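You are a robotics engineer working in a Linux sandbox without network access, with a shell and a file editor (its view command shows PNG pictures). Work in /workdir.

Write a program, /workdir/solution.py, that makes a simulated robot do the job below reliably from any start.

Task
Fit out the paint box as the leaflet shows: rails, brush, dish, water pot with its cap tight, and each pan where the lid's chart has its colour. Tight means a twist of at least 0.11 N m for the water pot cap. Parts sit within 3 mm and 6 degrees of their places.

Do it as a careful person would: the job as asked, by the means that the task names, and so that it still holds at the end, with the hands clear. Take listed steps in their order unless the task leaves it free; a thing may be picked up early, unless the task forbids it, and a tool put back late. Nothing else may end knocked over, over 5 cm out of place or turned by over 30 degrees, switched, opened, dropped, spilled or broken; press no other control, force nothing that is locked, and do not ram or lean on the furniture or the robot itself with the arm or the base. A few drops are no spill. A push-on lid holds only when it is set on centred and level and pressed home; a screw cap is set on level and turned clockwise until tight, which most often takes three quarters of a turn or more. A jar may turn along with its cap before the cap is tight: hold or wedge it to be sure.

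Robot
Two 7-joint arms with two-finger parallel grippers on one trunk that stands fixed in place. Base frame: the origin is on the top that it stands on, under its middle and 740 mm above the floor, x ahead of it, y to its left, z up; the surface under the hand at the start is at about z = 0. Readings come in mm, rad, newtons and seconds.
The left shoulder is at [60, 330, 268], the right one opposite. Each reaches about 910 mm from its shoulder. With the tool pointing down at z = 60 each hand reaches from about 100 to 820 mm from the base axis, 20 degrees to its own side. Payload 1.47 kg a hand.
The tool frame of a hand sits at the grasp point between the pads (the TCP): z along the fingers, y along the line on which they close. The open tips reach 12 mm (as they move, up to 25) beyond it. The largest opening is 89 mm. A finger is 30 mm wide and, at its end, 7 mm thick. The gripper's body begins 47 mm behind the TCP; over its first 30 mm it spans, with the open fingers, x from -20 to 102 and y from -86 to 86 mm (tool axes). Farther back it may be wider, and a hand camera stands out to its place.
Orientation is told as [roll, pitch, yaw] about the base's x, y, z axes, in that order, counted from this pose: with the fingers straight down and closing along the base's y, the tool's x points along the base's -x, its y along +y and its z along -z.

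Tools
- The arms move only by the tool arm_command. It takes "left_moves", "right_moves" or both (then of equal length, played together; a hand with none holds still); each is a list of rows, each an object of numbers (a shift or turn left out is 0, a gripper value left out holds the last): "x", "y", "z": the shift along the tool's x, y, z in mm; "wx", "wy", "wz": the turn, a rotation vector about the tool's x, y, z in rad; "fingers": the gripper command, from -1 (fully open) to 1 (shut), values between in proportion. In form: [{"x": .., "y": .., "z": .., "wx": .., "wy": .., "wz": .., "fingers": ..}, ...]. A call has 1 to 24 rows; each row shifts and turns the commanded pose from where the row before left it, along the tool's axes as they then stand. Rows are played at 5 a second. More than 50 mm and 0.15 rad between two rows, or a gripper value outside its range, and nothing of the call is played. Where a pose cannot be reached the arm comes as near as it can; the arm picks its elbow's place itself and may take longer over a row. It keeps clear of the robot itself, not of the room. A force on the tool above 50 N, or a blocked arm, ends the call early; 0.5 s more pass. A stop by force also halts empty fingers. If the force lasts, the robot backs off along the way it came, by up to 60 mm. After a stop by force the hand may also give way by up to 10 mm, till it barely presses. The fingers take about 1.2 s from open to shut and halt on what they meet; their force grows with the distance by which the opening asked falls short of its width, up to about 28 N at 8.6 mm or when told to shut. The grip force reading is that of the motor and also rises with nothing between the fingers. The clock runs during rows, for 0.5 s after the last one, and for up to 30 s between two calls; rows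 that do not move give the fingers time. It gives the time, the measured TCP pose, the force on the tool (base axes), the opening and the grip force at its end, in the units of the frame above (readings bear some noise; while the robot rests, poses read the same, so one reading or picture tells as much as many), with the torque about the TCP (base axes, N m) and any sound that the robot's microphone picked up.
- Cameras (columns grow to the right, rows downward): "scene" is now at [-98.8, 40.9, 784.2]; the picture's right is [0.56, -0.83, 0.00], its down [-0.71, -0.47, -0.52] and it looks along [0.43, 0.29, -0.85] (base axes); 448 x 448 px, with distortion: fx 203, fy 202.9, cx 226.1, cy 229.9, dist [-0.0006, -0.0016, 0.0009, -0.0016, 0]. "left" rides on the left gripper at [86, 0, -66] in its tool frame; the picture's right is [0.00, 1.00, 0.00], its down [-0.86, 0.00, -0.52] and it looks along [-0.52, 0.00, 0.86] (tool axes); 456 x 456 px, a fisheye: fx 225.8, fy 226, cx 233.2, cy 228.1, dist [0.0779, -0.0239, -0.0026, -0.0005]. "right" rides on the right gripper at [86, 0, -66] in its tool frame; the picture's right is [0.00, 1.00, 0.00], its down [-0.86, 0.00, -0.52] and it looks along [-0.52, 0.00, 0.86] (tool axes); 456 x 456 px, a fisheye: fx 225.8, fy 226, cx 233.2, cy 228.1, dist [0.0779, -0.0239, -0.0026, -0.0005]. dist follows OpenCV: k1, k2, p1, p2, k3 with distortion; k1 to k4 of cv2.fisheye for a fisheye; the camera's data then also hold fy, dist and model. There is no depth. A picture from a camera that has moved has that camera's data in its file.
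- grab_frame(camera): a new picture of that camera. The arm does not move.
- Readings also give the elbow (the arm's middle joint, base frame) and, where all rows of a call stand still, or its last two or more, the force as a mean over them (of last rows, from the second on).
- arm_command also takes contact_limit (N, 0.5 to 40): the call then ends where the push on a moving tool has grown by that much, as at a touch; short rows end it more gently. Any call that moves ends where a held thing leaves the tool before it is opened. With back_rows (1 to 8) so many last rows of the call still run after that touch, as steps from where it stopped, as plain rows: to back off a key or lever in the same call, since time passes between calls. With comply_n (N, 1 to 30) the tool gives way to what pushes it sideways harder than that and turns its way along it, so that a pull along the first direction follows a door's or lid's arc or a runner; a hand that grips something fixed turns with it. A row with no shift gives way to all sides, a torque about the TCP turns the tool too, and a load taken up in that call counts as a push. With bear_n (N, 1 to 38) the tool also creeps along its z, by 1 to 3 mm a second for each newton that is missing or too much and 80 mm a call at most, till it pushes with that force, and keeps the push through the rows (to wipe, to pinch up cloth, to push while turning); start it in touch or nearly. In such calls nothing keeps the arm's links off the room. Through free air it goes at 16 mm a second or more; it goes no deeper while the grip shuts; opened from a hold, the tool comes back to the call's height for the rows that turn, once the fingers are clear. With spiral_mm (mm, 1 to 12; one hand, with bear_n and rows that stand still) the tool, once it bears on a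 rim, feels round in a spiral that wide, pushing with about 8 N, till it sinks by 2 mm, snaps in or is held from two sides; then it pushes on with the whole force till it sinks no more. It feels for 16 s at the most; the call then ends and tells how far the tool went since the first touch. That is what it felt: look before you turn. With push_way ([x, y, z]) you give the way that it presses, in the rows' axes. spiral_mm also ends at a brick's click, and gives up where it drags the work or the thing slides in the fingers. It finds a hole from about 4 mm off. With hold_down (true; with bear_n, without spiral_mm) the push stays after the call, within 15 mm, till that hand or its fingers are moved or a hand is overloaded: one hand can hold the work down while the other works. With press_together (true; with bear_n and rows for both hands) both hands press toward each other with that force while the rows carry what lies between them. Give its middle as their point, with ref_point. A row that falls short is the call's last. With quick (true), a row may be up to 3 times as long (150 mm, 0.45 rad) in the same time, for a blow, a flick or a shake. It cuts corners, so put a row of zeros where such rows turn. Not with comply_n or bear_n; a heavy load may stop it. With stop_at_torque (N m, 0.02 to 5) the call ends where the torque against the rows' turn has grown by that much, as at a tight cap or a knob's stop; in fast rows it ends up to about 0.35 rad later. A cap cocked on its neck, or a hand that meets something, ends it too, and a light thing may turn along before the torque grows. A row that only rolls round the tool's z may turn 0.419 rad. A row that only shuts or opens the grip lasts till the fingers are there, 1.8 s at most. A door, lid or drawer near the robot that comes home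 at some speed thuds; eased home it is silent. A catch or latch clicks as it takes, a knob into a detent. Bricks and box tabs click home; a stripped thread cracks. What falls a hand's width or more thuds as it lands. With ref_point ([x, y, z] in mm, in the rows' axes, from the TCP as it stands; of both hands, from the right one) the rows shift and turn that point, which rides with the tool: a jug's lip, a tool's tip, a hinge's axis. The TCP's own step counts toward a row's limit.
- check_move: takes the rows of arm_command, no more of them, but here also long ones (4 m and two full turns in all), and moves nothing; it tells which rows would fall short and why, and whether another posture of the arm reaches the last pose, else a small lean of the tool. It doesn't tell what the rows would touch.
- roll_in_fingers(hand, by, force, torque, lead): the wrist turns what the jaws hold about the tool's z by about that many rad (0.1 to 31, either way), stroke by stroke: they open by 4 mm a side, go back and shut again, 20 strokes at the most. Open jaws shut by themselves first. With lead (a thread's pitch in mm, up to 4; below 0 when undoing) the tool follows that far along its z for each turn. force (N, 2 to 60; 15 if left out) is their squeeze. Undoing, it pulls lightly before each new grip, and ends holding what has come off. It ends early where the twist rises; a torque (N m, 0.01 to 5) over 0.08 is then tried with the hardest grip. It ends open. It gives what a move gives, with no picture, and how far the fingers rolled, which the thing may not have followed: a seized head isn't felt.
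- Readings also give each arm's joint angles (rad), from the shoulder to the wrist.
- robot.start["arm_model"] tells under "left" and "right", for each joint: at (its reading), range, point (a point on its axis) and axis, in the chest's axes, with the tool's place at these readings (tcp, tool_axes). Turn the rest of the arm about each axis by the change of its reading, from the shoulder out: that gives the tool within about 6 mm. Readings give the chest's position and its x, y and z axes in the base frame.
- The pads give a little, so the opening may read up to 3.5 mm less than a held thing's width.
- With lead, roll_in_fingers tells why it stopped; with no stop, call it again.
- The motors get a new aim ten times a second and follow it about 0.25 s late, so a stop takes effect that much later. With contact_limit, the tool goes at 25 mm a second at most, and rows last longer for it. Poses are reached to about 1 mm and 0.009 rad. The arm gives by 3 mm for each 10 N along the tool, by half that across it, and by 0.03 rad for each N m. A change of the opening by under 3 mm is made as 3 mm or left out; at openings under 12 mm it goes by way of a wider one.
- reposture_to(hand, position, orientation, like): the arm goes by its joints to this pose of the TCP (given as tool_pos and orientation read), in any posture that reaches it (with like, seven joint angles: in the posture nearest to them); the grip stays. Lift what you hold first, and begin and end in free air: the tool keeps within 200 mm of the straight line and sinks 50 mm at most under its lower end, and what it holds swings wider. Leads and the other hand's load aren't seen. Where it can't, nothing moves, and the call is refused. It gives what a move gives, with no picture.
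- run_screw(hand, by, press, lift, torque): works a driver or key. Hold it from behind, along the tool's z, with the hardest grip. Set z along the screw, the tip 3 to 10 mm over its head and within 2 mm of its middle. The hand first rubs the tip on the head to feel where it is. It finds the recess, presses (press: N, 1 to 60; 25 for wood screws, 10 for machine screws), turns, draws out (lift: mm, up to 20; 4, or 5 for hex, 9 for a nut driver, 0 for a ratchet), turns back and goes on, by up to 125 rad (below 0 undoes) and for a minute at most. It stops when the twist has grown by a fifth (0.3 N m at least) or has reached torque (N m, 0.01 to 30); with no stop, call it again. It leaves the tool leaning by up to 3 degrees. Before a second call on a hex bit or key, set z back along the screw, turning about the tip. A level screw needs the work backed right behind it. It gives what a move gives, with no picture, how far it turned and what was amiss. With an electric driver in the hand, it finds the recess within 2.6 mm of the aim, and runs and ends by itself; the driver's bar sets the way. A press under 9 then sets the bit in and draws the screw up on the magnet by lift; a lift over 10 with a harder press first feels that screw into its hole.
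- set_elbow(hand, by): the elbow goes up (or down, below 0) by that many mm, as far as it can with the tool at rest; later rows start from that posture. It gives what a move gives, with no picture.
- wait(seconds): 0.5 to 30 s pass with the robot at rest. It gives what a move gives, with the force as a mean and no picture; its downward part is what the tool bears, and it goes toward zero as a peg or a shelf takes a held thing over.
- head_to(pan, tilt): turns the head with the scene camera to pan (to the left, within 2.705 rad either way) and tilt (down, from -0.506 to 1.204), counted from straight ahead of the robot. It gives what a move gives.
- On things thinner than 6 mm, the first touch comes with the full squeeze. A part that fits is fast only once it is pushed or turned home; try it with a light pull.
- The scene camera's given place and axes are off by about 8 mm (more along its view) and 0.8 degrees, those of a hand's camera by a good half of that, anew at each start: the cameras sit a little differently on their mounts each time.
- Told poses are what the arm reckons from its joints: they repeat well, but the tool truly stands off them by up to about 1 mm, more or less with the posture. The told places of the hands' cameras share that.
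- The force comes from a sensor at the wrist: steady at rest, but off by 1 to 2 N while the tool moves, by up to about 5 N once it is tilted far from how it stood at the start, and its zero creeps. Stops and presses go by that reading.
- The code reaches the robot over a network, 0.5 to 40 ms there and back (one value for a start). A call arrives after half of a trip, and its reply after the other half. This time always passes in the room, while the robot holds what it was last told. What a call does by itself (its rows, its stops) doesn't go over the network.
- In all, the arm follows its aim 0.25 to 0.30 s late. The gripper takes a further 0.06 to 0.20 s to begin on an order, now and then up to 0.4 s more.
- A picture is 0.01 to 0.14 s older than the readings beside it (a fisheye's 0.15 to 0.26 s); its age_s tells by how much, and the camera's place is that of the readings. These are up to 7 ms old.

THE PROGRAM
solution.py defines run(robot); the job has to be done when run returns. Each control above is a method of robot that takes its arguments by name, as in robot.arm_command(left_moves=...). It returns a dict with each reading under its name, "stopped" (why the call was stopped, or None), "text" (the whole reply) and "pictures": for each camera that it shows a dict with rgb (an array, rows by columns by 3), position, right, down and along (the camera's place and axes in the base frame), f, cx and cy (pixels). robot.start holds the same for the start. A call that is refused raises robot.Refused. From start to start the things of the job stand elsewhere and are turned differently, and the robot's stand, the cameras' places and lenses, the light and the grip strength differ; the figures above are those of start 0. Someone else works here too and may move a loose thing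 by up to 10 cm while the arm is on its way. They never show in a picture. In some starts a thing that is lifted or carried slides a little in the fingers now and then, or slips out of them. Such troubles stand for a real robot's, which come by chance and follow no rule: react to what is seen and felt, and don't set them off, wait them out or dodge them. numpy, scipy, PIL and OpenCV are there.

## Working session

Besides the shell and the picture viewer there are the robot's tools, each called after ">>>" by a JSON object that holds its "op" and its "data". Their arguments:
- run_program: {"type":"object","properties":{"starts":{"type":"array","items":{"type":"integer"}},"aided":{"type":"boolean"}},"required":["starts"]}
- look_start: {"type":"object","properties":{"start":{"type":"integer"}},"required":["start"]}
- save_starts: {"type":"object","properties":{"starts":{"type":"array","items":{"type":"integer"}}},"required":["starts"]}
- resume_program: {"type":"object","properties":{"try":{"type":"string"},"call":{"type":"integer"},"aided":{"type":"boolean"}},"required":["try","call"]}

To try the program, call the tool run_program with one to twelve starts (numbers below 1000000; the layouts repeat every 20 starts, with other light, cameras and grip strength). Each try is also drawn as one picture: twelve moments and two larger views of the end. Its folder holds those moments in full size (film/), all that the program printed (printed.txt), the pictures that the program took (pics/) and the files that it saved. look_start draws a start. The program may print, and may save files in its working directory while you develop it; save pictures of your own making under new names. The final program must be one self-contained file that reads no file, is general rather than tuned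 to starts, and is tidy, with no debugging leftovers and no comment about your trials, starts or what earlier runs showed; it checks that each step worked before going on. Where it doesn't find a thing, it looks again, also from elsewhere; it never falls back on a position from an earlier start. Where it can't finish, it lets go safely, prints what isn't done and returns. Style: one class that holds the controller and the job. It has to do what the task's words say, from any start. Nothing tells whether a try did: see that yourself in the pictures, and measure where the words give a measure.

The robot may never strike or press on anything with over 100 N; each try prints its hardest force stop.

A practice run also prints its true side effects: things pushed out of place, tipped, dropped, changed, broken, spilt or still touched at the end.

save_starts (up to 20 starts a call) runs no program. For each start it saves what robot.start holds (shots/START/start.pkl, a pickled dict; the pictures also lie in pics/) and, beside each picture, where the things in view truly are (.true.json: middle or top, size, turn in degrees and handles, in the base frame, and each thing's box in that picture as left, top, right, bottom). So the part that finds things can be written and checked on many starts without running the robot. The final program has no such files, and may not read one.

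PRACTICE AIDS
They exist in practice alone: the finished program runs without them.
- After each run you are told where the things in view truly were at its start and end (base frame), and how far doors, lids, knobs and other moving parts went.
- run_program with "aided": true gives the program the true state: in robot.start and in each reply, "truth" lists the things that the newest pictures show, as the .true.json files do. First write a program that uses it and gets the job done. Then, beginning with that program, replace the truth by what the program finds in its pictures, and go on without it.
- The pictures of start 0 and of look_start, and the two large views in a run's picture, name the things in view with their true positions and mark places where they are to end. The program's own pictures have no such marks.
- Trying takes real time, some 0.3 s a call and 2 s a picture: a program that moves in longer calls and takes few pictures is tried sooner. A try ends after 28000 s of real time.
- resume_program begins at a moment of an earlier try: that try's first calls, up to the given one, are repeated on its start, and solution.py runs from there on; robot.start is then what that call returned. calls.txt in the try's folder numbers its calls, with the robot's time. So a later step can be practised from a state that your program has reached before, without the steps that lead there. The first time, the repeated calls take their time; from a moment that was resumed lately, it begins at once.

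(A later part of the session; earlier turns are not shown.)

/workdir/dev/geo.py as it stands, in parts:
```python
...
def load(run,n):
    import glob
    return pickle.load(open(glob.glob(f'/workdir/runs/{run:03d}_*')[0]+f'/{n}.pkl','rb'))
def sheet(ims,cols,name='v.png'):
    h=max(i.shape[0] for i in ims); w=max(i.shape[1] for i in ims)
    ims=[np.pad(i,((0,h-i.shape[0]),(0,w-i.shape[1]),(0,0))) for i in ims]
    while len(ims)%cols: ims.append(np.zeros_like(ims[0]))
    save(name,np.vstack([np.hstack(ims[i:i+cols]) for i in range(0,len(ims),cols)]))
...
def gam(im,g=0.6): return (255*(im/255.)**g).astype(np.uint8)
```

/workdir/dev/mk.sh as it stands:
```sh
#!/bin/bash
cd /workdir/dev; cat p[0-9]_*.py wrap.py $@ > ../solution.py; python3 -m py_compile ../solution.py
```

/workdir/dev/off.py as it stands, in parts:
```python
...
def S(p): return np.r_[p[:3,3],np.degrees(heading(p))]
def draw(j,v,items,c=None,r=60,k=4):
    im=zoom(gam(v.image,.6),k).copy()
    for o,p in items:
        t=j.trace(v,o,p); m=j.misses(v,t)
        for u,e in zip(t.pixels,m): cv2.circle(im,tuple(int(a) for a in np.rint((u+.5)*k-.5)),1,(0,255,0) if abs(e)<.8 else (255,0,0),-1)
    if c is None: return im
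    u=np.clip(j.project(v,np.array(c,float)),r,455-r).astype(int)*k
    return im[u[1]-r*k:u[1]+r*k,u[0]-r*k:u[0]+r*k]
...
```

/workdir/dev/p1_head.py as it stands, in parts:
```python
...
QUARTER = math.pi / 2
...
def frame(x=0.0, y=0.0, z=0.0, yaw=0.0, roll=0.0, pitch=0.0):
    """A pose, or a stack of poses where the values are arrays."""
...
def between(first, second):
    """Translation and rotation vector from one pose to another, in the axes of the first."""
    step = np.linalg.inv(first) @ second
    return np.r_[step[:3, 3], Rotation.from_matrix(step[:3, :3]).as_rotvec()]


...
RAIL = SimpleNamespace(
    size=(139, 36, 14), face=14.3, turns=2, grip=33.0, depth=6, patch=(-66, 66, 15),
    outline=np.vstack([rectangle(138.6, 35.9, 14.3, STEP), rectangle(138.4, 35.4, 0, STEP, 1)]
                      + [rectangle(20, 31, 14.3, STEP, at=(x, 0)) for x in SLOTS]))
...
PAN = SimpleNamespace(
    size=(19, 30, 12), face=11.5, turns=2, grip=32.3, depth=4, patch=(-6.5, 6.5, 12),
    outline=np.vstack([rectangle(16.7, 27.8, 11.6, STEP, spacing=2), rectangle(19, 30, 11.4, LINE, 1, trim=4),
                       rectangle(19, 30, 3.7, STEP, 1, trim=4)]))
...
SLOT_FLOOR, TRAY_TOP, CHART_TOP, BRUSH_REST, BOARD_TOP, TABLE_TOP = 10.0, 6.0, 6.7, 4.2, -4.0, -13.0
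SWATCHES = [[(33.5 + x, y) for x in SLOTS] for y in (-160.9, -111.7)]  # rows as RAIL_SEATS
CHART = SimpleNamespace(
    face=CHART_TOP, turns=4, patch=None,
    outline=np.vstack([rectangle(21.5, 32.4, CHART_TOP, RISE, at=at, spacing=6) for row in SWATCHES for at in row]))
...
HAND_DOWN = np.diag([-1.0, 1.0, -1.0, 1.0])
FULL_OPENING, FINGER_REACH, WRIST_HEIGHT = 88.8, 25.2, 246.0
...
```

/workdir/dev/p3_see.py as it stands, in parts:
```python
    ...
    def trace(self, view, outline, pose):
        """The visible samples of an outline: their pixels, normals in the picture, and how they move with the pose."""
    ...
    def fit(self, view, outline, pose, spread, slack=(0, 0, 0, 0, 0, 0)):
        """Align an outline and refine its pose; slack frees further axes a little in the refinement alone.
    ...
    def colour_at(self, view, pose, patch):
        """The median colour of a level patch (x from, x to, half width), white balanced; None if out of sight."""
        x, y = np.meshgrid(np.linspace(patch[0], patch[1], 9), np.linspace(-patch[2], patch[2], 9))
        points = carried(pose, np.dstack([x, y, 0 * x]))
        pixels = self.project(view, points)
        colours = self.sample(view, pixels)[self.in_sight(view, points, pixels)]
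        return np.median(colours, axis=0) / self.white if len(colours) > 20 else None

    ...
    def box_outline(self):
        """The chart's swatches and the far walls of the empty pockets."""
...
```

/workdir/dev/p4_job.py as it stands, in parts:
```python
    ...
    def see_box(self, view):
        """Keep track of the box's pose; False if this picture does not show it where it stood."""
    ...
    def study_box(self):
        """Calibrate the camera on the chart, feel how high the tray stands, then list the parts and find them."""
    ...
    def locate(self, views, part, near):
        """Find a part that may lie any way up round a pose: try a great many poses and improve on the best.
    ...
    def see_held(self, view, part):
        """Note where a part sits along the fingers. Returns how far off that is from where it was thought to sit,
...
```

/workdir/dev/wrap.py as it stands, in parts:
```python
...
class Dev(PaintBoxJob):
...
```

View /workdir/runs/032_start50/film.png

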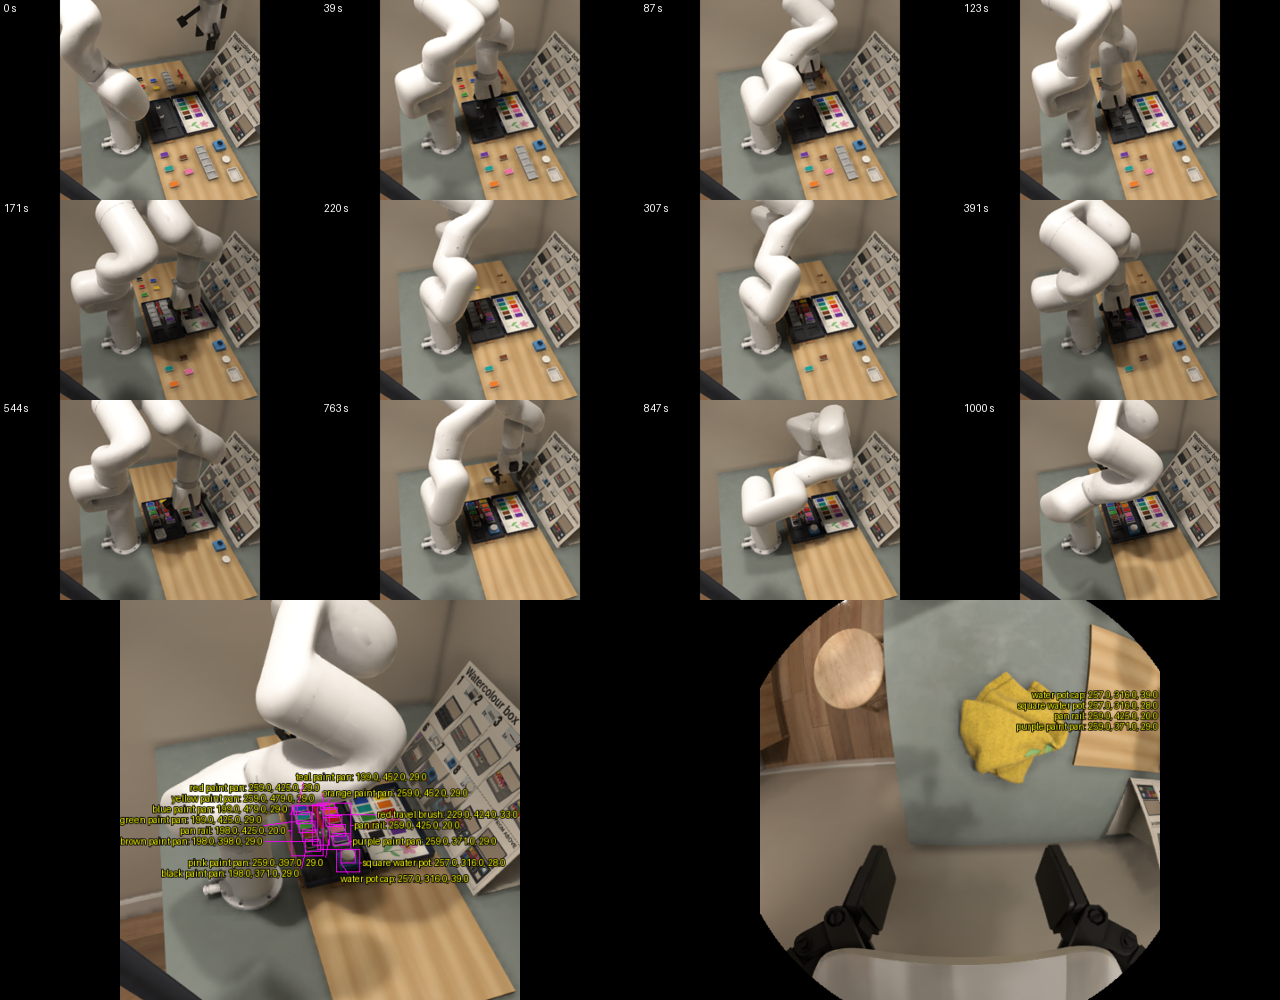

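```bash
cd /workdir/runs; cat 032_start50/pics/046_left.json; echo; cat > /tmp/a.py <<'E'
import json,glob,numpy as np,math
for run in ('032_start50',):
    t={int(l.split()[0]):l.split()[1] for l in open(f'/workdir/runs/{run}/calls.txt')}
    for f in sorted(glob.glob(f'/workdir/runs/{run}/pics/*_left.json')):
        n=int(f.split('/')[-1].split('_')[0])
        if n<290: continue
        d=json.load(open(f)); R=np.column_stack([d['right'],d['down'],d['along']])
        Rc=np.column_stack([[0,1,0],[-.857,0,-.515],[-.515,0,.857]])
        T=R@Rc.T; p=np.array(d['position'])-T@[86,0,-66]
        print(n,t.get(n),p.round(),round(math.degrees(math.atan2(-T[0,1],T[1,1]))),end=' | ')
E
python3 /tmp/a.py
```

```text
{"position": [325.2, 542.3, 149.7], "right": [-0.9999, 0.0144, 0.0031], "down": [0.0139, 0.8575, 0.5143], "along": [0.0048, 0.5143, -0.8576], "f": 225.8, "cx": 233.2, "cy": 228.1, "fy": 226.0, "dist": [0.0779, -0.0239, -0.0026, -0.0005], "model": "fisheye", "age_s": 0.229}
313 420.9 [328. 628.  83.] 90 | 317 423.1 [328. 627.  42.] 91 | 321 426.6 [197. 369.  87.] 90 | 329 436.3 [197. 369.  82.] 90 | 336 444.2 [254. 188.  85.] 92 | 340 447.3 [255. 188.  42.] 90 | 344 450.9 [196. 395.  85.] 90 | 352 462.7 [197. 396.  85.] 90 | 357 467.0 [187. 559.  84.] 92 | 361 471.6 [189. 560.  41.] 90 | 364 474.1 [197. 423.  84.] 90 | 373 483.9 [198. 423.  82.] 90 | 379 491.3 [190. 160.  83.] 92 | 383 494.6 [190. 159.  41.] 90 | 386 498.4 [200. 450.  84.] 90 | 396 515.3 [197. 450.  85.] 89 | 401 520.0 [252. 649.  84.] 92 | 405 523.2 [254. 649.  41.] 91 | 408 543.6 [198. 478.  86.] 90 | 417 557.8 [199. 478.  82.] 90 | 423 568.7 [405.  74.  85.] 177 | 427 573.9 [405.  75.  40.] 179 | 430 575.5 [197. 314.  86.] -180 | 433 578.7 [258. 423.  85.] 90 | 439 598.2 [258. 422.  85.] 90 | 442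 601.8 [328. 334. 113.] 90 | 444 603.5 [229. 333. 112.] 90 | 446 605.8 [228. 453. 113.] 90 | 448 609.8 [329. 454. 113.] 90 | 467 640.0 [258. 423.  86.] 90 | 471 643.4 [382. 149. 113.] 90 | 473 645.8 [282. 150. 113.] 90 | 475 647.7 [282. 270. 113.] 90 | 477 651.5 [383. 269. 113.] 90 | 482 656.9 [328. 153.  84.] 179 | 486 661.4 [327. 151.  40.] -180 | 490 667.7 [199. 316.  84.] 180 | 494 671.3 [258. 423.  86.] 90 | 496 673.0 [198. 316.  85.] 180 | 499 676.3 [257. 422.  85.] 90 | 501 679.0 [200. 316.  85.] 180 | 504 722.1 [258. 422.  85.] 90 | 516 737.1 [406. 199.  85.] 180 | 520 741.6 [404. 200.  42.] 179 | 523 749.2 [256. 316.  85.] 180 | 531 763.8 [257. 316.  83.] 180 | 536 785.2 [405. 139.  84.] 180 | 540 789.0 [404. 139.  37.] 180 | 544 794.0 [257. 316.  84.] 180 | 555 813.0 [256. 316.  85.] 47 | 559 817.9 [259. 423.  85.] 90 | 561 822.0 [319. 460. 133.] 0 | 563 825.2 [239. 445. 142.] 90 | 567 832.5 [258. 423.  85.] 90 | 571 837.6 [381. 629. 111.] -90 | 573 838.8 [282. 628. 112.] -90 | 575 844.1 [282. 509. 113.] -90 | 580 848.6 [382. 508. 112.] -90 | 585 856.6 [330. 628.  84.] 90 | 589 861.7 [328. 628.  40.] 91 | 592 866.6 [199. 316.  83.] 180 | 595 874.1 [258. 423.  84.] 90 | 597 875.9 [199. 316.  85.] 179 | 601 879.9 [257. 423.  85.] 90 | 603 881.6 [199. 316.  85.] 180 | 606 883.1 [257. 422.  84.] 90 | 615 922.3 [258. 423.  84.] 90 | 617 925.2 [318. 459. 133.] 0 | 619 929.9 [238. 445. 143.] 90 | 626 942.6 [326. 628.  85.] -90 | 631 946.2 [328. 629.  40.] -91 | 634 949.8 [200. 316.  85.] 180 | 637 958.2 [258. 423.  85.] 90 | 639 962.9 [199. 316.  85.] 179 | 642 966.2 [257. 423.  85.] 90 | 647 974.2 [257. 423.  85.] 89 | 650 978.9 [328. 335. 113.] 90 | 652 982.0 [227. 335. 113.] 90 | 654 986.0 [229. 455. 113.] 89 | 656 988.6 [328. 455. 113.] 90 | 678 None [325. 148.  84.]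 -92 | 680 None [329. 148.  85.] -91 | 684 None [332. 148.  40.] -91 | 689 None [197. 316.  85.] 179 | 692 None [257. 422.  84.] 89 | 694 None [199. 316.  85.] 180 | 697 None [257. 422.  85.] 90 | 699 None [198. 316.  84.] 180 | 702 None [257. 423.  85.] 90 | 711 None [259. 422.  84.] 90 | 713 None [318. 460. 133.] 0 | 715 None [238. 444. 143.] 90 | 
```

```bash
cd /workdir/dev; cat > /tmp/a.py <<'E'
from off import *
ims=[gam(cv2.imread(f'/workdir/runs/032_start50/pics/{n:03d}_left.png')[...,::-1],.7) for n in (427,430,433,444,490,592)]
sheet(ims,3)
E
python3 - < /tmp/a.py
```

```text
(no output)
```

View /workdir/pics/v.png

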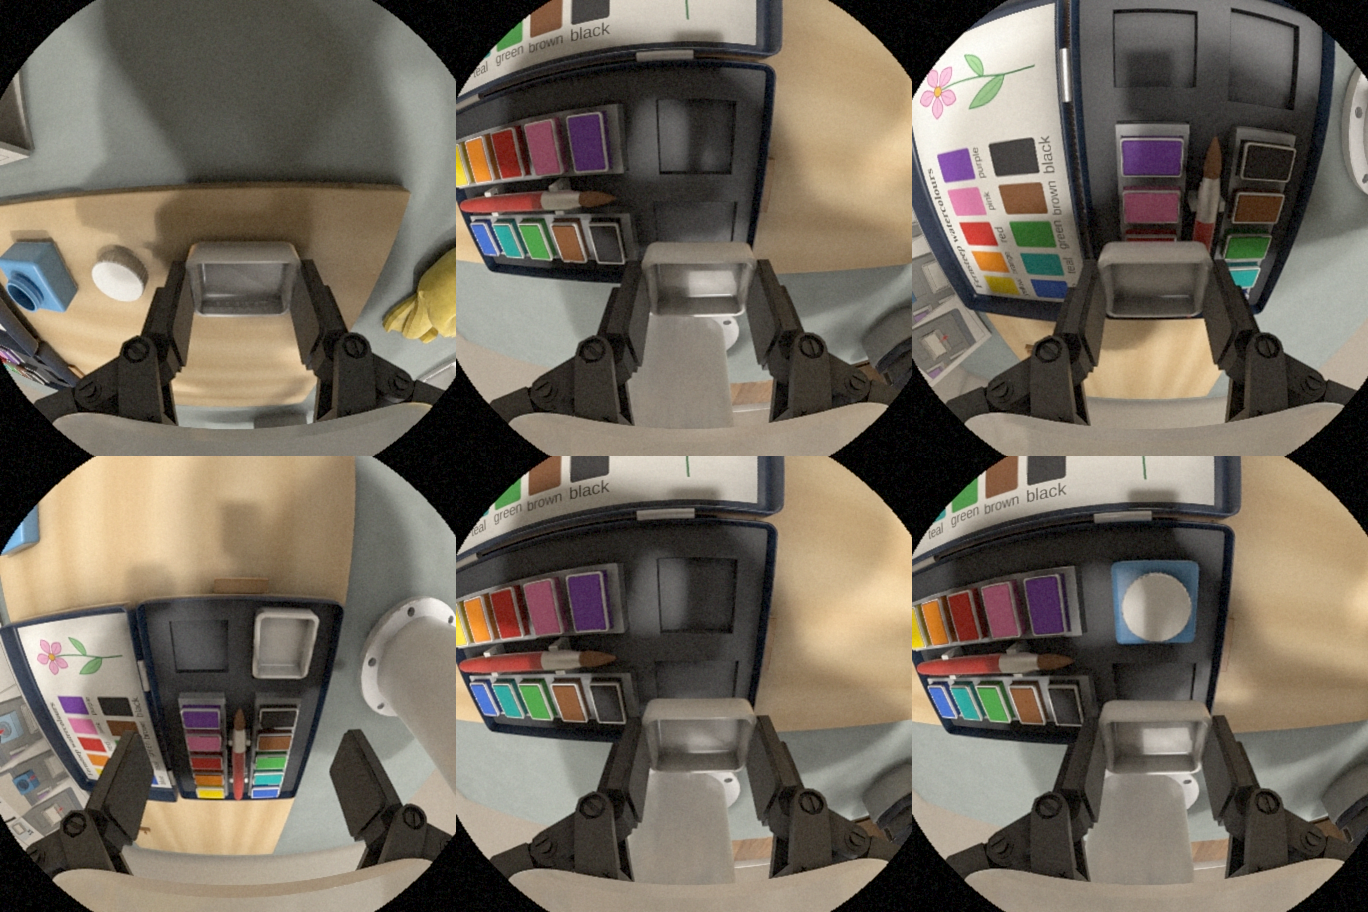

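```bash
cd /workdir/runs; cat > /workdir/dev/lst.py <<'E'
import json,glob,numpy as np,math,sys
run,a=sys.argv[1],int(sys.argv[2]); b=int(sys.argv[3]) if len(sys.argv)>3 else 99999
fs=sorted((int(f.split('/')[-1].split('_')[0]),f) for f in glob.glob(f'/workdir/runs/{run}/pics/*_left.json'))
for n,f in fs:
    if not a<=n<=b: continue
    d=json.load(open(f)); R=np.column_stack([d['right'],d['down'],d['along']])
    Rc=np.column_stack([[0,1,0],[-.857,0,-.515],[-.515,0,.857]])
    T=R@Rc.T; p=np.array(d['position'])-T@[86,0,-66]
    print('%d:%.0f,%.0f,%.0f/%.0f'%(n,*p,math.degrees(math.atan2(-T[0,1],T[1,1]))),end=' ')
print()
E
python3 ../dev/lst.py 032_start47 330 800; for r in 41 43 51; do echo == $r; python3 ../dev/lst.py 032_start$r 40 | tr ' ' '\n' | grep -E ',1[01][0-9]/|:19[0-9],31[0-9]|:20[0-9],31[0-9]' | tr '\n' ' '; done
```

```text
330:191,161,84/92 334:190,160,41/90 337:199,452,84/90 346:198,452,83/90 351:255,651,84/92 355:256,651,41/89 358:199,479,85/90 367:200,480,82/90 373:407,76,84/177 377:405,75,40/-180 380:201,317,85/-180 383:259,424,84/90 386:201,317,84/-180 389:259,424,85/90 391:200,317,85/180 394:258,424,85/90 400:407,199,85/-180 404:405,201,43/179 408:257,317,85/-180 418:257,318,83/-180 423:404,141,84/180 427:405,140,37/-180 431:258,317,84/-180 442:257,317,85/-17 446:259,424,85/90 448:319,462,133/-0 450:239,446,142/90 454:258,424,85/90 457:328,424,112/90 459:229,424,113/90 461:229,544,113/90 463:329,543,112/90 466:299,201,200/90 468:325,142,217/-0 470:325,641,219/-0 472:301,680,198/90 488:259,424,85/90 491:329,304,113/90 493:229,304,112/90 495:228,424,113/90 497:328,425,112/90 500:301,200,198/90 502:327,139,219/0 504:324,641,217/-0 506:300,680,199/90 522:259,424,84/90 525:329,305,112/90 527:229,304,113/90 529:228,425,113/90 531:329,424,112/90 533:301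,200,198/90 535:325,140,218/0 537:325,641,219/-0 540:300,680,198/90 555:259,424,85/90 558:329,304,113/90 560:229,305,113/90 562:228,424,112/90 564:329,426,113/90 567:299,199,197/90 569:326,140,218/-0 571:325,641,219/-0 573:299,680,198/90 588:258,422,84/90 591:328,305,113/90 593:229,304,112/90 596:228,425,113/90 598:329,425,112/90 600:301,199,199/90 602:326,139,218/0 604:325,640,218/0 606:299,679,197/90 622:258,423,85/91 625:328,305,113/90 627:229,304,112/90 629:228,425,112/90 631:329,424,113/90 633:301,199,197/90 636:326,140,218/0 638:323,639,219/0 640:300,680,198/90 655:258,422,85/90 658:329,304,112/90 660:229,305,113/90 662:229,425,113/90 664:329,424,112/90 667:301,199,198/90 669:326,139,218/0 671:325,640,219/0 673:300,679,198/90 687:258,423,85/90 690:329,313,112/90 692:230,313,112/90 694:228,432,112/90 696:329,434,113/90 699:301,199,198/90 701:327,140,217/0 703:324,640,219/0 705:300,679,199/90 720:259,422,84/90 723:330,305,113/90 725:229,305,113/90 727:229,425,112/90 729:329,424,113/90 732:302,201,198/90 734:326,139,218/0 736:325,640,217/0 738:300,679,199/90 753:258,423,85/90 756:329,305,113/90 758:230,303,112/90 760:228,425,112/91 762:329,425,113/90 765:300,200,199/90 767:326,141,219/-0 769:324,640,217/0 771:300,679,198/90 786:258,423,85/90 789:329,313,113/90 791:229,314,113/90 793:228,433,112/90 795:329,434,113/90 798:301,199,197/90 800:327,140,219/0 
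== 41
64:383,630,112/-90 66:285,629,112/-90 68:284,510,113/-90 73:385,510,113/-90 534:199,314,83/180 544:200,314,83/-180 == 43
464:201,317,85/180 476:384,149,112/90 478:285,149,113/90 480:285,269,113/90 482:386,268,112/90 495:201,317,85/180 504:201,317,83/179 == 51
491:199,317,82/-180 500:201,318,82/-180 
```

```bash
cd /workdir/dev; cat > /tmp/a.py <<'E'
from off import *
ims=[gam(cv2.imread(f'/workdir/runs/032_start47/pics/{n:03d}_left.png')[...,::-1],.7) for n in (380,394,446,491,497,588)]
sheet(ims,3)
E
python3 - < /tmp/a.py; python3 lst.py 032_start41 40 330;  python3 lst.py 032_start51 40 500
```

```text
40:299,680,199/91 47:329,629,85/89 52:329,630,42/90 58:259,423,84/89 64:383,630,112/-90 66:285,629,112/-90 68:284,510,113/-90 73:385,510,113/-90 80:331,628,84/89 84:329,630,43/90 88:257,424,85/90 97:259,423,83/90 102:327,149,85/89 107:328,149,42/90 110:198,422,86/90 121:199,421,83/90 127:401,634,84/91 131:401,635,44/90 134:228,427,85/90 143:229,426,83/90 150:190,217,85/92 154:190,220,41/91 157:257,368,86/90 167:257,367,83/89 172:255,127,86/92 174:256,130,85/90 179:254,130,41/89 182:258,393,85/90 195:260,394,82/90 200:189,617,83/92 205:191,620,42/90 208:257,420,84/90 216:258,423,82/90 224:189,98,85/92 228:191,100,41/90 231:258,449,85/90 241:257,449,82/90 246:256,589,84/92 250:257,590,41/90 254:257,476,84/90 263:257,477,83/89 269:191,679,85/91 273:191,680,42/90 276:198,370,83/90 284:198,369,83/90 291:253,189,84/91 295:255,190,41/90 298:198,395,84/90 311:198,393,83/90 316:191,556,84/92 320:191,558,42/90 324:199,422,85/90 
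40:300,680,198/90 47:328,630,85/89 52:328,630,41/90 56:259,423,84/90 65:259,423,83/90 71:328,149,85/89 76:328,149,41/90 79:198,424,84/90 89:198,424,82/90 94:398,637,83/91 99:400,635,44/90 102:227,428,85/90 111:228,429,83/90 118:190,219,84/92 122:190,220,41/90 126:258,370,84/90 135:258,370,82/90 140:254,129,84/92 145:256,130,41/90 148:258,397,84/90 178:328,629,84/90 183:328,630,41/91 186:258,397,84/90 210:327,630,84/90 214:327,629,42/90 218:257,397,84/90 242:329,630,84/90 246:328,632,40/90 249:259,398,85/90 274:328,630,82/90 278:327,631,41/91 282:257,397,85/90 298:258,399,82/90 303:190,622,83/91 307:190,620,40/90 310:258,423,85/90 319:258,424,82/90 325:190,100,85/91 329:191,99,41/91 333:259,451,85/90 347:261,450,82/90 353:254,592,83/92 357:255,590,42/90 360:258,478,84/90 368:259,479,81/90 375:188,682,83/91 379:188,679,41/90 382:197,370,84/90 390:198,369,83/90 396:254,189,84/92 401:256,190,40/90 404:197,398,85/90 413:197,398,81/90 419:190,562,83/92 424:190,561,42/89 427:198,425,84/90 435:198,425,82/90 441:190,161,85/92 445:191,160,41/90 449:198,451,85/90 457:197,452,85/90 462:256,652,85/91 466:255,650,41/91 469:199,479,84/90 478:199,480,82/90 484:404,76,84/177 488:407,75,40/180 491:199,317,82/-180 500:201,318,82/-180 
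```

View /workdir/pics/v.png

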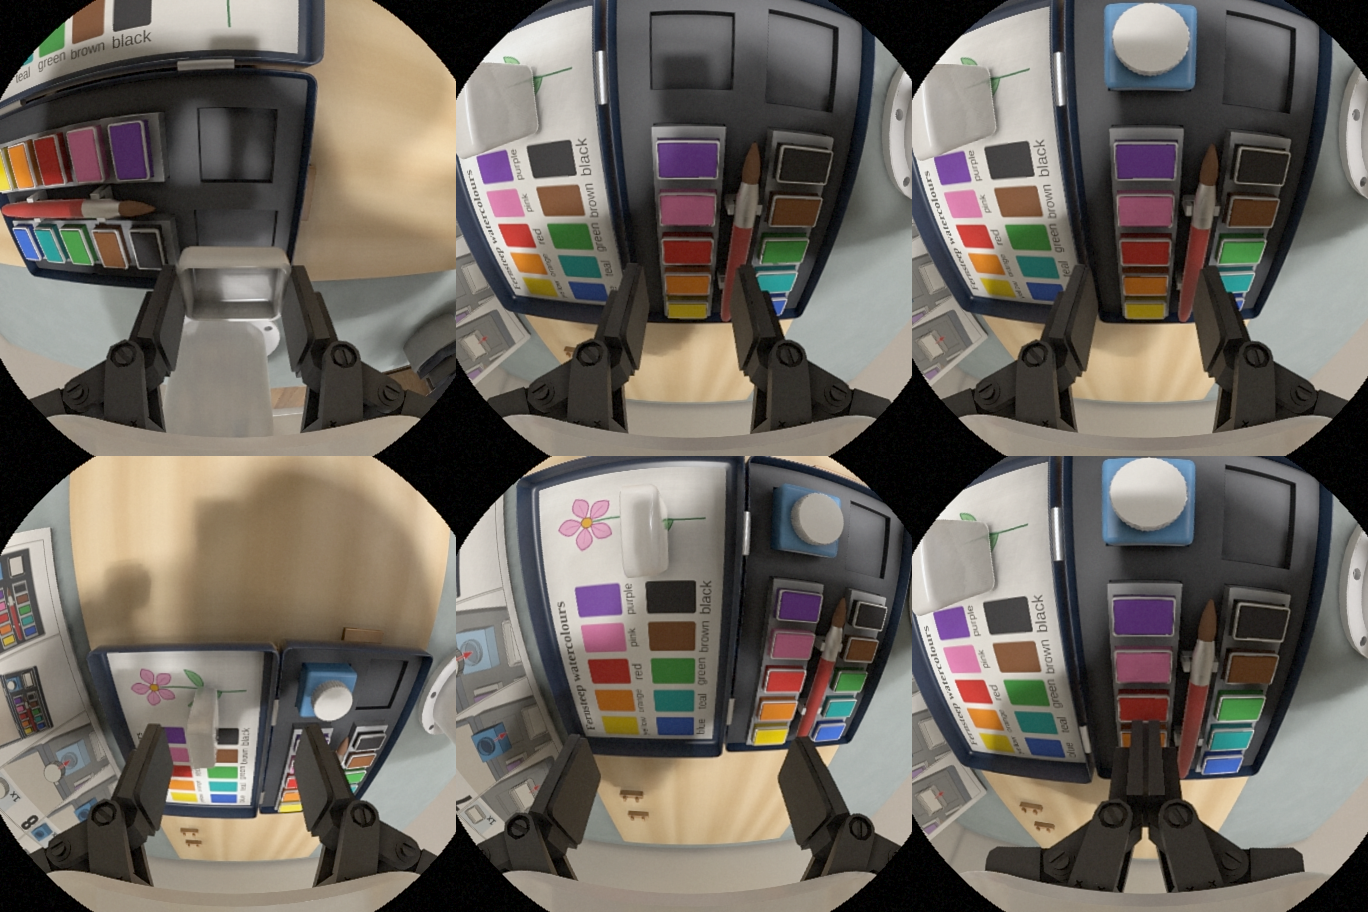

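```bash
cd /workdir/dev; cat > clean.py <<'E'
from off import *
import json
Rc=np.column_stack([[0,1,0],[-.8575,0,-.5145],[-.5145,0,.8575]])
def C(run,n,opening=88.8):
    d=json.load(open(f'/workdir/runs/{run}/pics/{n:03d}_left.json'))
    cam=np.eye(4); cam[:3]=np.column_stack([d['right'],d['down'],d['along'],d['position']])
    m=frame(86,0,-66); m[:3,:3]=Rc
    t=cam@np.linalg.inv(m); t[:3,:3]=Rotation.from_matrix(t[:3,:3]).as_matrix()
    im=cv2.imread(f'/workdir/runs/{run}/pics/{n:03d}_left.png')[...,::-1].astype(np.float32)
    return SimpleNamespace(image=np.ascontiguousarray(im),camera=cam,tool=t,opening=opening,dist=d['dist'],centre=np.array([d['cx'],d['cy']]),focal=np.array([d['f'],d['fy']]))
def nums(run): return sorted(int(f.split('/')[-1].split('_')[0]) for f in glob.glob(f'/workdir/runs/{run}/pics/*_left.json'))[1:]
class Replay(PaintBoxJob):
    def __init__(s,run):
        super().__init__(SimpleNamespace(start={},Refused=Refused)); s.runname=run; s.todo=nums(run); s.cur=frame(z=13+FINGER_REACH)
    hand=property(lambda s:s.cur)
    def note(s,*a): pass
    def move(s,*a,**k): return False
    def travel(s,*a,**k): return True
    def centre_arm(s): pass
    def look(s): return C(s.runname,s.todo.pop(0))
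def job(run):
    f=f'/tmp/job_{run}.pkl'; j=Replay(run)
    names={id(globals()[n]):n for n in ('RAIL','BRUSH','PAN','DISH','POT','CAP')}
    if not os.path.exists(f):
        j.study_box()
        for p in j.parts: p.shape=names[id(p.shape)]
        pickle.dump({k:v for k,v in vars(j).items() if k not in('robot','troubles')},open(f,'wb'))
    vars(j).update(pickle.load(open(f,'rb')))
    for p in j.parts: p.shape=globals()[p.shape]
    return j
def seat(j,ks):
    for k in ks: p=j.parts[k]; p.seated=True; p.pose=j.box@p.seat
E
cat > /tmp/a.py <<'E'
from clean import *
run='032_start47'; j=job(run); print(S(j.box),j.camera_fix)
seat(j,list(range(13))+[14,15]); d=j.parts[13]; d.pose=None
for ns,near in (((457,459,461,463),frame(258,424,50,QUARTER)),((491,493,495,497),frame(258,305,50,QUARTER))):
    vs=[C(run,n) for n in ns]
    sc,p=j.locate(vs,d,near); print(sc,S(p@frame(z=7.5)),p[2,:3])
    sp,tu,fi=j.dbg
    for k in np.argsort(-fi)[:40:4]: print('   ',fi[k].round(2),sp[k],tu[k][2])
E
python3 - < /tmp/a.py
```

```text
[228.4  390.74  13.    89.96] [-0.42  0.01 11.94  0.   -0.   -0.01 -0.   -1.19 -0.63 -0.  ]
0.23124614 [202.1  319.29  27.81  91.05] [0.02 0.47 0.88]
    0.23 [202.1  319.29  27.81] [0.02 0.47 0.88]
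    0.22 [263.25 376.99  43.34] [ 0.06 -0.03  1.  ]
    0.22 [206.18 327.    33.55] [-0.02 -0.44  0.9 ]
    0.21 [188.21 320.18  33.75] [-0.06 -0.8   0.6 ]
    0.21 [198.91 324.69  36.13] [-0.1  -0.76  0.64]
    0.2 [207.79 328.01  32.52] [ 0.08 -0.5   0.86]
    0.2 [204.57 420.72  44.18] [ 0.06 -0.33  0.94]
    0.19 [200.7  324.97  28.98] [0.06 0.23 0.97]
    0.19 [204.71 426.38  45.67] [ 0.07 -0.41  0.91]
    0.18 [200.23 323.03  32.15] [ 0.19 -0.53  0.83]
0.23315993 [ 338.96  277.94   52.68 -172.17] [-0.04  0.96 -0.26]
    0.23 [338.96 277.94  52.68] [-0.04  0.96 -0.26]
    0.21 [205.42 402.59  45.44] [ 0.13 -0.26  0.96]
    0.21 [205.65 381.48  44.84] [-0.09 -0.24  0.97]
    0.21 [205.01 376.35  43.86] [-0.12 -0.26  0.96]
    0.2 [205.17 402.39  45.65] [-0.13  0.3   0.94]
    0.2 [307.03 395.54  42.19] [ 0.04 -0.86  0.5 ]
    0.19 [161.27 326.3   43.03] [-0.37  0.39  0.84]
    0.19 [204.61 398.61  44.51] [0.1  0.33 0.94]
    0.18 [289.55 393.89  41.92] [-0.08  0.95  0.3 ]
    0.18 [289.81 395.69  41.5 ] [ 0.06 -0.95  0.3 ]
```

```bash
cd /workdir/dev; cat > /tmp/a.py <<'E'
from clean import *
for s in (37,39,40,41,42,43,44,45,47,49,50,51):
    run=f'032_start{s}'; j=job(run); seat(j,range(13))
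    n=[n for n in nums(run) if np.linalg.norm(C(run,n).tool[:3,3]-[199,316,85])<6][0]
    v=C(run,n,49)
    pose,sup=j.fit(v,j.box_outline(),j.box,(5,5,0,0,0,0),(5,5,.7,0,0,.01))
    print(s,n,j.camera_fix[:3],S(j.box),'all',round(sup,2),len(j.trace(v,j.box_outline(),pose).rates),'chart',round(j.fit(v,CHART.outline,pose,(0,)*6)[1],2),len(j.trace(v,CHART.outline,pose).rates),between(j.box,pose)[[0,1,2,5]],
      sum(j.colour_at(v,pose@frame(*at,CHART_TOP),PAN.patch) is not None for r in SWATCHES for at in r))
E
python3 - < /tmp/a.py
```

```text
37 397 [-3.26  1.62  4.33] [228.2  390.69  13.    90.  ] all 0.54 52 chart 1.0 16 [ 1.02 -1.13  0.51 -0.  ] 1
39 352 [ 3.47 -3.47 -3.52] [228.48 390.62  13.    89.89] all 0.69 62 chart 1.0 26 [-0.   -1.21  0.48 -0.01] 2
40 394 [ 0.13  6.82 -3.94] [229.25 390.17  13.    89.96] all 0.66 62 chart 1.0 26 [-0.29 -0.86  0.25 -0.  ] 2
41 534 [-3.72  0.98  0.09] [228.08 390.12  13.    89.82] all 0.56 57 chart 1.0 21 [-1.69 -1.26 -0.15  0.  ] 2
42 365 [ 1.89  1.02 -3.57] [228.27 391.05  13.    90.01] all 0.63 60 chart 1.0 24 [ 0.17 -1.24  0.53 -0.  ] 2
43 464 [ 0.67 -3.64 -0.48] [229.21 390.62  13.    89.97] all 0.67 60 chart 1.0 24 [ 0.22 -0.86  0.3  -0.  ] 2
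44 396 [1.3  0.46 6.02] [227.89 390.89  13.    89.93] all 0.57 47 chart 0.0 11 [ 0.27 -1.38  0.51 -0.01] 1
45 369 [ 8.85  4.13 -3.09] [228.15 390.1   13.    89.9 ] all 0.59 51 chart 1.0 15 [ 0.16 -0.86  0.12 -0.  ] 1
47 380 [-0.42  0.01 11.94] [228.4  390.74  13.    89.96] all 0.57 47 chart 0.0 11 [-0.06 -0.96  0.36 -0.  ] 1
49 408 [-2.33 -0.09 -3.35] [227.82 390.1   13.    89.93] all 0.68 62 chart 1.0 26 [ 0.73 -1.17  0.17 -0.  ] 2
50 430 [-4.23  0.77 11.76] [227.8  390.25  13.    89.9 ] all 0.5 44 chart 0.0 8 [-0.49 -0.85  0.2  -0.  ] 0
51 491 [ 1.6   2.16 -7.7 ] [228.66 390.78  13.    90.06] all 0.65 63 chart 1.0 27 [ 1.26 -0.09  0.19 -0.  ] 2
```

```bash
cd /workdir/dev; cat > /tmp/a.py <<'E'
from clean import *
run='032_start51'; j=job(run); seat(j,range(4)); p=j.parts[4]; print(j.camera_fix)
j.note=lambda *a: print('    ',*[S(x) if getattr(x,'shape',0)==(4,4) else np.round(x,2) if not isinstance(x,str) else x for x in a])
ims=[]
for n in (145,148,183,186,214,218,246,249,278,282):
    v=C(run,n,29); j.cur=v.tool@HAND_DOWN; print(n,S(j.cur))
    if j.cur[2,3]>60: j.see_box(v)
    p.held=frame(0,0,-32.3); j.see_held(v,p)
    if n in (145,148,186,282): ims.append(draw(j,v,[(PAN.outline,j.cur@p.held),(RAIL.outline,j.parts[0].pose)],(j.cur@p.held)[:3,3]+[0,0,-8],45,7))
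sheet(ims,2)
E
python3 - < /tmp/a.py
```

```text
[ 1.6   2.16 -7.7   0.   -0.   -0.   -0.   -0.72 -0.3  -0.  ]
145 [256.37 129.7   41.25  90.44]
     held [  0.07   0.   -32.3   -0.  ] 0.07 0.82
148 [257.67 397.03  84.13  90.45]
     box [228.07 390.56  13.6   90.29] 0.03 1.0
     held [  0.06   0.   -32.3   -0.  ] 0.06 0.85
183 [327.67 629.78  41.23  90.82]
     held [  0.69   0.   -32.3   -0.  ] 0.69 0.92
186 [257.68 396.73  84.51  90.5 ]
     box [228.41 390.12  13.65  90.16] 0.03 1.0
     held [  0.85   0.   -32.3   -0.  ] 0.85 0.9
214 [326.93 628.89  41.79  89.93]
     held [  0.51   0.   -32.3   -0.  ] 0.51 0.87
218 [257.3  396.96  83.69  90.01]
     box [227.99 390.74  13.66  90.22] 0.03 1.0
     held [  0.03   0.   -32.3   -0.  ] 0.03 0.74
246 [328.27 632.08  40.53  90.07]
     held [  0.47   0.   -32.3   -0.  ] 0.47 0.76
249 [258.6  397.67  85.13  90.23]
     box [227.73 390.74  13.64  90.18] 0.03 1.0
     held [  0.15   0.   -32.3   -0.  ] 0.15 0.72
278 [326.59 630.61  41.5   90.64]
     held [  0.5   0.  -32.3  -0. ] 0.5 0.87
282 [256.67 397.15  84.55  90.2 ]
     box [228.   390.77  13.62  90.21] 0.03 1.0
     held [  0.2   0.  -32.3  -0. ] 0.2 0.8
```

View /workdir/pics/v.png

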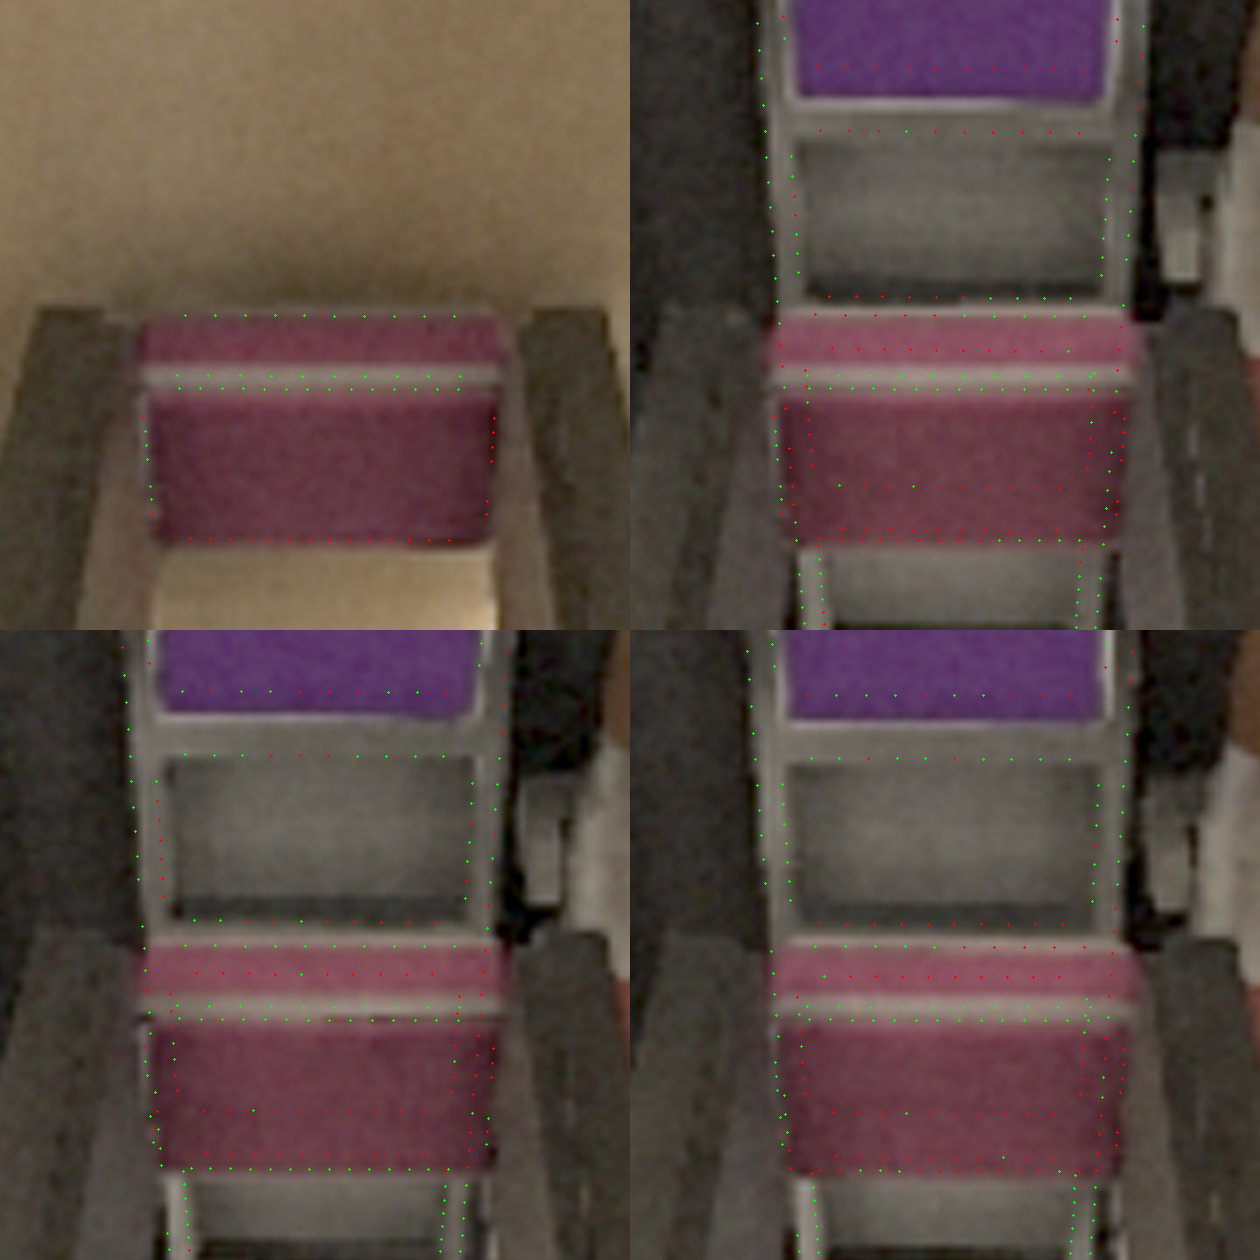

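```bash
cd /workdir/runs; sed -n 112,175p 032_start51/calls.txt | awk '{printf "%s:%s%s ", $1,$2, ($4=="grab_frame"?"G":"")}'; echo; cat ../dev/x_hard.py | head -50; cat ../dev/ev.sh ../dev/cl.sh; grep -h "^felt" 031_*/log.txt | awk '{print $4}' | sort -n | awk '{a[NR]=$1} END{for(i=1;i<=NR;i+=6) printf "%s ",a[i]; print a[NR]}'
```

```text
112:171.0 113:171.0G 114:172.0 115:172.0 116:172.0 117:174.3 118:174.3G 119:175.3 120:176.8 121:178.2 122:178.2G 123:179.9 124:182.4 125:182.4G 126:183.6 127:185.5 128:186.4 129:188.6 130:189.6 131:190.7 132:191.7 133:194.8 134:196.3 135:197.2 136:198.2 137:199.2 138:201.7 139:202.6 140:203.6 141:205.1 142:205.8 143:208.3 144:209.2 145:212.4 146:213.6 147:215.3 148:217.6 149:217.6 150:217.7 151:220.4 152:220.4G 153:221.3 154:222.9 155:224.0 156:224.0G 157:225.7 158:228.3 159:228.3G 160:229.4 161:231.2 162:232.1 163:233.7 164:234.6 165:236.7 166:237.6 167:239.1 168:240.0 169:240.9 170:242.4 171:243.2 172:245.7 173:246.6 174:249.7 175:250.8 


def drop(j, part, x, y, yaw=0, height=TRAVEL, pitch=0.0):
    for _ in range(3):
        if part.pose is None: j.find(part)
        j.centre_arm()
        g = j.choose_grip(part)
        if g is not None and j.approach(part, g) and j.pick(part, g):
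            break
    else:
        return
    at = j.box @ frame(x, y, height, yaw - heading(part.held), pitch=pitch)
    if not j.carry(part, at): return
    j.move(j.over(at))
    j.move(at, pace=4, contact_limit=2)
    j.lose(part, j.hand @ part.held); part.held = None
    j.set_fingers(j.opening + (25 if height == TRAVEL else 4)); j.lift()


def flip(j, part):
    F = frame(z=part.shape.size[2], roll=math.pi)
    for _ in range(3):
        if part.pose is None: j.find(part)
        if part.pose[2, 2] < -0.8: break
        j.centre_arm()
        part.pose = part.pose @ F
        j.salvage(part)
        j.lose(part, part.last @ F)
        if part.last[2, 2] < -0.8: break
    m = (part.last @ frame(z=part.shape.size[2] / 2))[:3, 3]
    j.lose(part, frame(*m, heading(part.last)))
    part.misses, part.drags = [], 0


def truth(j, at):
    j.travel(j.level(frame(at[0], at[1], 50, QUARTER), 100), 60); j.look()
    return [t for t in j.robot.truth if t['name'].endswith('cap')][0]


def trial(j, t, aside, lean, slack, stroke):
    cap = j.parts[15]
    mid = frame(*t['centre'][:2], j.box[2, 3] + 1, QUARTER)
    hand = mid @ frame(pitch=lean) @ frame(-aside, 0, 25)
    board = j.box[2, 3] + BOARD_TOP
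    hand = hand @ frame(z=(board + 1.2 - carried(hand, gripper(30))[:, 2].min()) / math.cos(lean))
    j.travel(j.level(hand), 39); j.move(j.over(hand)); j.move(frame(z=15) @ hand, pace=15); j.move(hand, pace=4, contact_limit=3)
    j.set_fingers(21); held = np.linalg.inv(j.hand) @ mid
    j.move(frame(z=20) @ j.hand, pace=8)
    goal = frame(yaw=QUARTER, pitch=LEANS[1])
    goal = frame(*np.array([328, 150, board + 15.5]) - (goal @ held)[:3, 3]) @ goal
#!/bin/bash
# only the unusual events of runs, and the range of the usual figures
python3 - "$@" <<'PY'
import sys,re,glob,numpy as np
for pat in sys.argv[1:]:
  for d in sorted(glob.glob(f'/workdir/runs/{pat}*')):
    segs=[['start',[],[]]]; n=0; H=[];B=[];S=[];Z=[];G=[];FS=[]; fmax=(0,0)
    for l in open(d+'/log.txt'):
        l=l.rstrip(); m=re.match(r'  #(\d+)',l); w=l.split()
        short=re.sub(r'<([^>]*)>',lambda m:'<'+re.sub(r'(\d)\.\d',r'\1',m[1]).replace('tilt ','t')+'>',l)
        if m:
            n=m[1]; f=re.search(r'F\[(.*?)\]',l)
            if f: fmax=max(fmax,(round(float(np.linalg.norm([float(a) for a in f[1].split()]))),int(n)))
            if ' check ' not in l and re.search('REFUSED|left the tool|sound|heard|blocked|passed its limit|short',l): segs[-1][1].append('{#%s %s}'%(n,l.split(']')[-1][:75])); segs[-1][2].append('odd')
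            continue
        if w[0] in('cand','fix'): continue
        if w[0]=='=====': segs.append(['#%s %s'%(n,re.split(r' <| \[',l[6:])[0].replace(' of the','').replace(' rail','R')),[],[]]); continue
        t,k=segs[-1][1:]
        if w[0]=='box':
            B.append(float(w[-1]))
            if B[-1]<.6: t.append('BOX'+w[-1])
            continue
        if w[0]=='sits' and 'sits' in k and segs[-1][0].endswith('cap') and len(k)>5: FS.append((float(w[8]),np.hypot(float(w[1][1:]),float(w[2])))); continue
        k.append(w[0])
        if w[0]=='hover': t.append('h'+w[-2]); H.append(float(w[-2]))
        elif w[0]=='held': t.append('g%s/%s'%(w[-2][:-1],w[-1])); G.append(float(w[-1]))
        elif w[0]=='felt': t.append('f%s,%s,%s)'%tuple(w[1:4])); Z.append(float(w[3]))
        elif w[0]=='sits': t.append('s%s,%s)%s'%(w[1],w[2],w[8])); S.append((float(w[8]),np.hypot(float(w[1][1:]),float(w[2]))))
        elif w[0]=='screwed': t.append(l); k.pop(); sc=w[1]
        else: t.append('#%s %s'%(n,short[:80]))
    S=np.array(S or [[0,0]]); FS=np.array(FS or [[0,0]])
    print('##',d.split('/')[-1],n,'calls; F',fmax,'hover>%.2f held>%.2f felt<%.1f sits>%.2f,<%.1f final(%d)>%.2f,<%.1f'%(min([h for h in H if h>.45] or [0]),min(G or [0]),max(Z or [0]),np.nanmin(S[:,0]),S[:,1].max(),len(FS),np.nanmin(FS[:,0]),FS[:,1].max()))
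    for name,t,k in segs:
        if ' '.join(k) not in ('hover held held felt sits','hover hover held held felt sits',''): print('  ',name+':',*t)
PY
#!/bin/bash
# calls of a run: run from to [from to ...]
python3 - "$@" <<'PY'
import sys,re
R=[int(a) for a in sys.argv[2:]]; n=0
for l in open(f'/workdir/runs/{sys.argv[1]}/log.txt'):
    m=re.match(r'  #(\d+)',l); n=int(m[1]) if m else n
    if any(a<=n<=b for a,b in zip(R[::2],R[1::2])):
        l=re.sub(r' q\[.*?\]| T\[.*?\]|left_moves|, real \d+|\(left hand\)','',l.strip()); l=re.sub(r'^(#\d+) [\d.]+ ',r'\1',l); l=re.sub(r'(\.\d)0\b',r'\1',l).replace('contact_limit','cl').replace('stopped in ','')
        print(l[:170])
PY
-1.1 -0.9 -0.7 -0.7 -0.7 -0.6 -0.5 -0.4 -0.3 -0.2 -0.1 -0.1 0.0 0.1 0.2 0.4 2.4 2.4
```

```bash
cd /workdir/dev; cp ../solution.py /tmp/keep.py; cat > x_peek.py <<'E'


def run(robot):
    j = Dev(robot)
    r = robot.start
    print(r['text'][-900:] if 0 else '', r['left_tool_pos'], r['left_orientation'], r['left_contact_force'], r['left_ft_torque'], r['left_opening'], r['stopped'])
    j.look()
    for t in j.robot.truth:
        if 'pink' in t['name'] or 'purple' in t['name'] or 'rail' in t['name']: print({k: v for k, v in t.items() if k in ('name', 'centre', 'yaw', 'tilt')})
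E
./mk.sh x_peek.py
```

```text
(no output)
```

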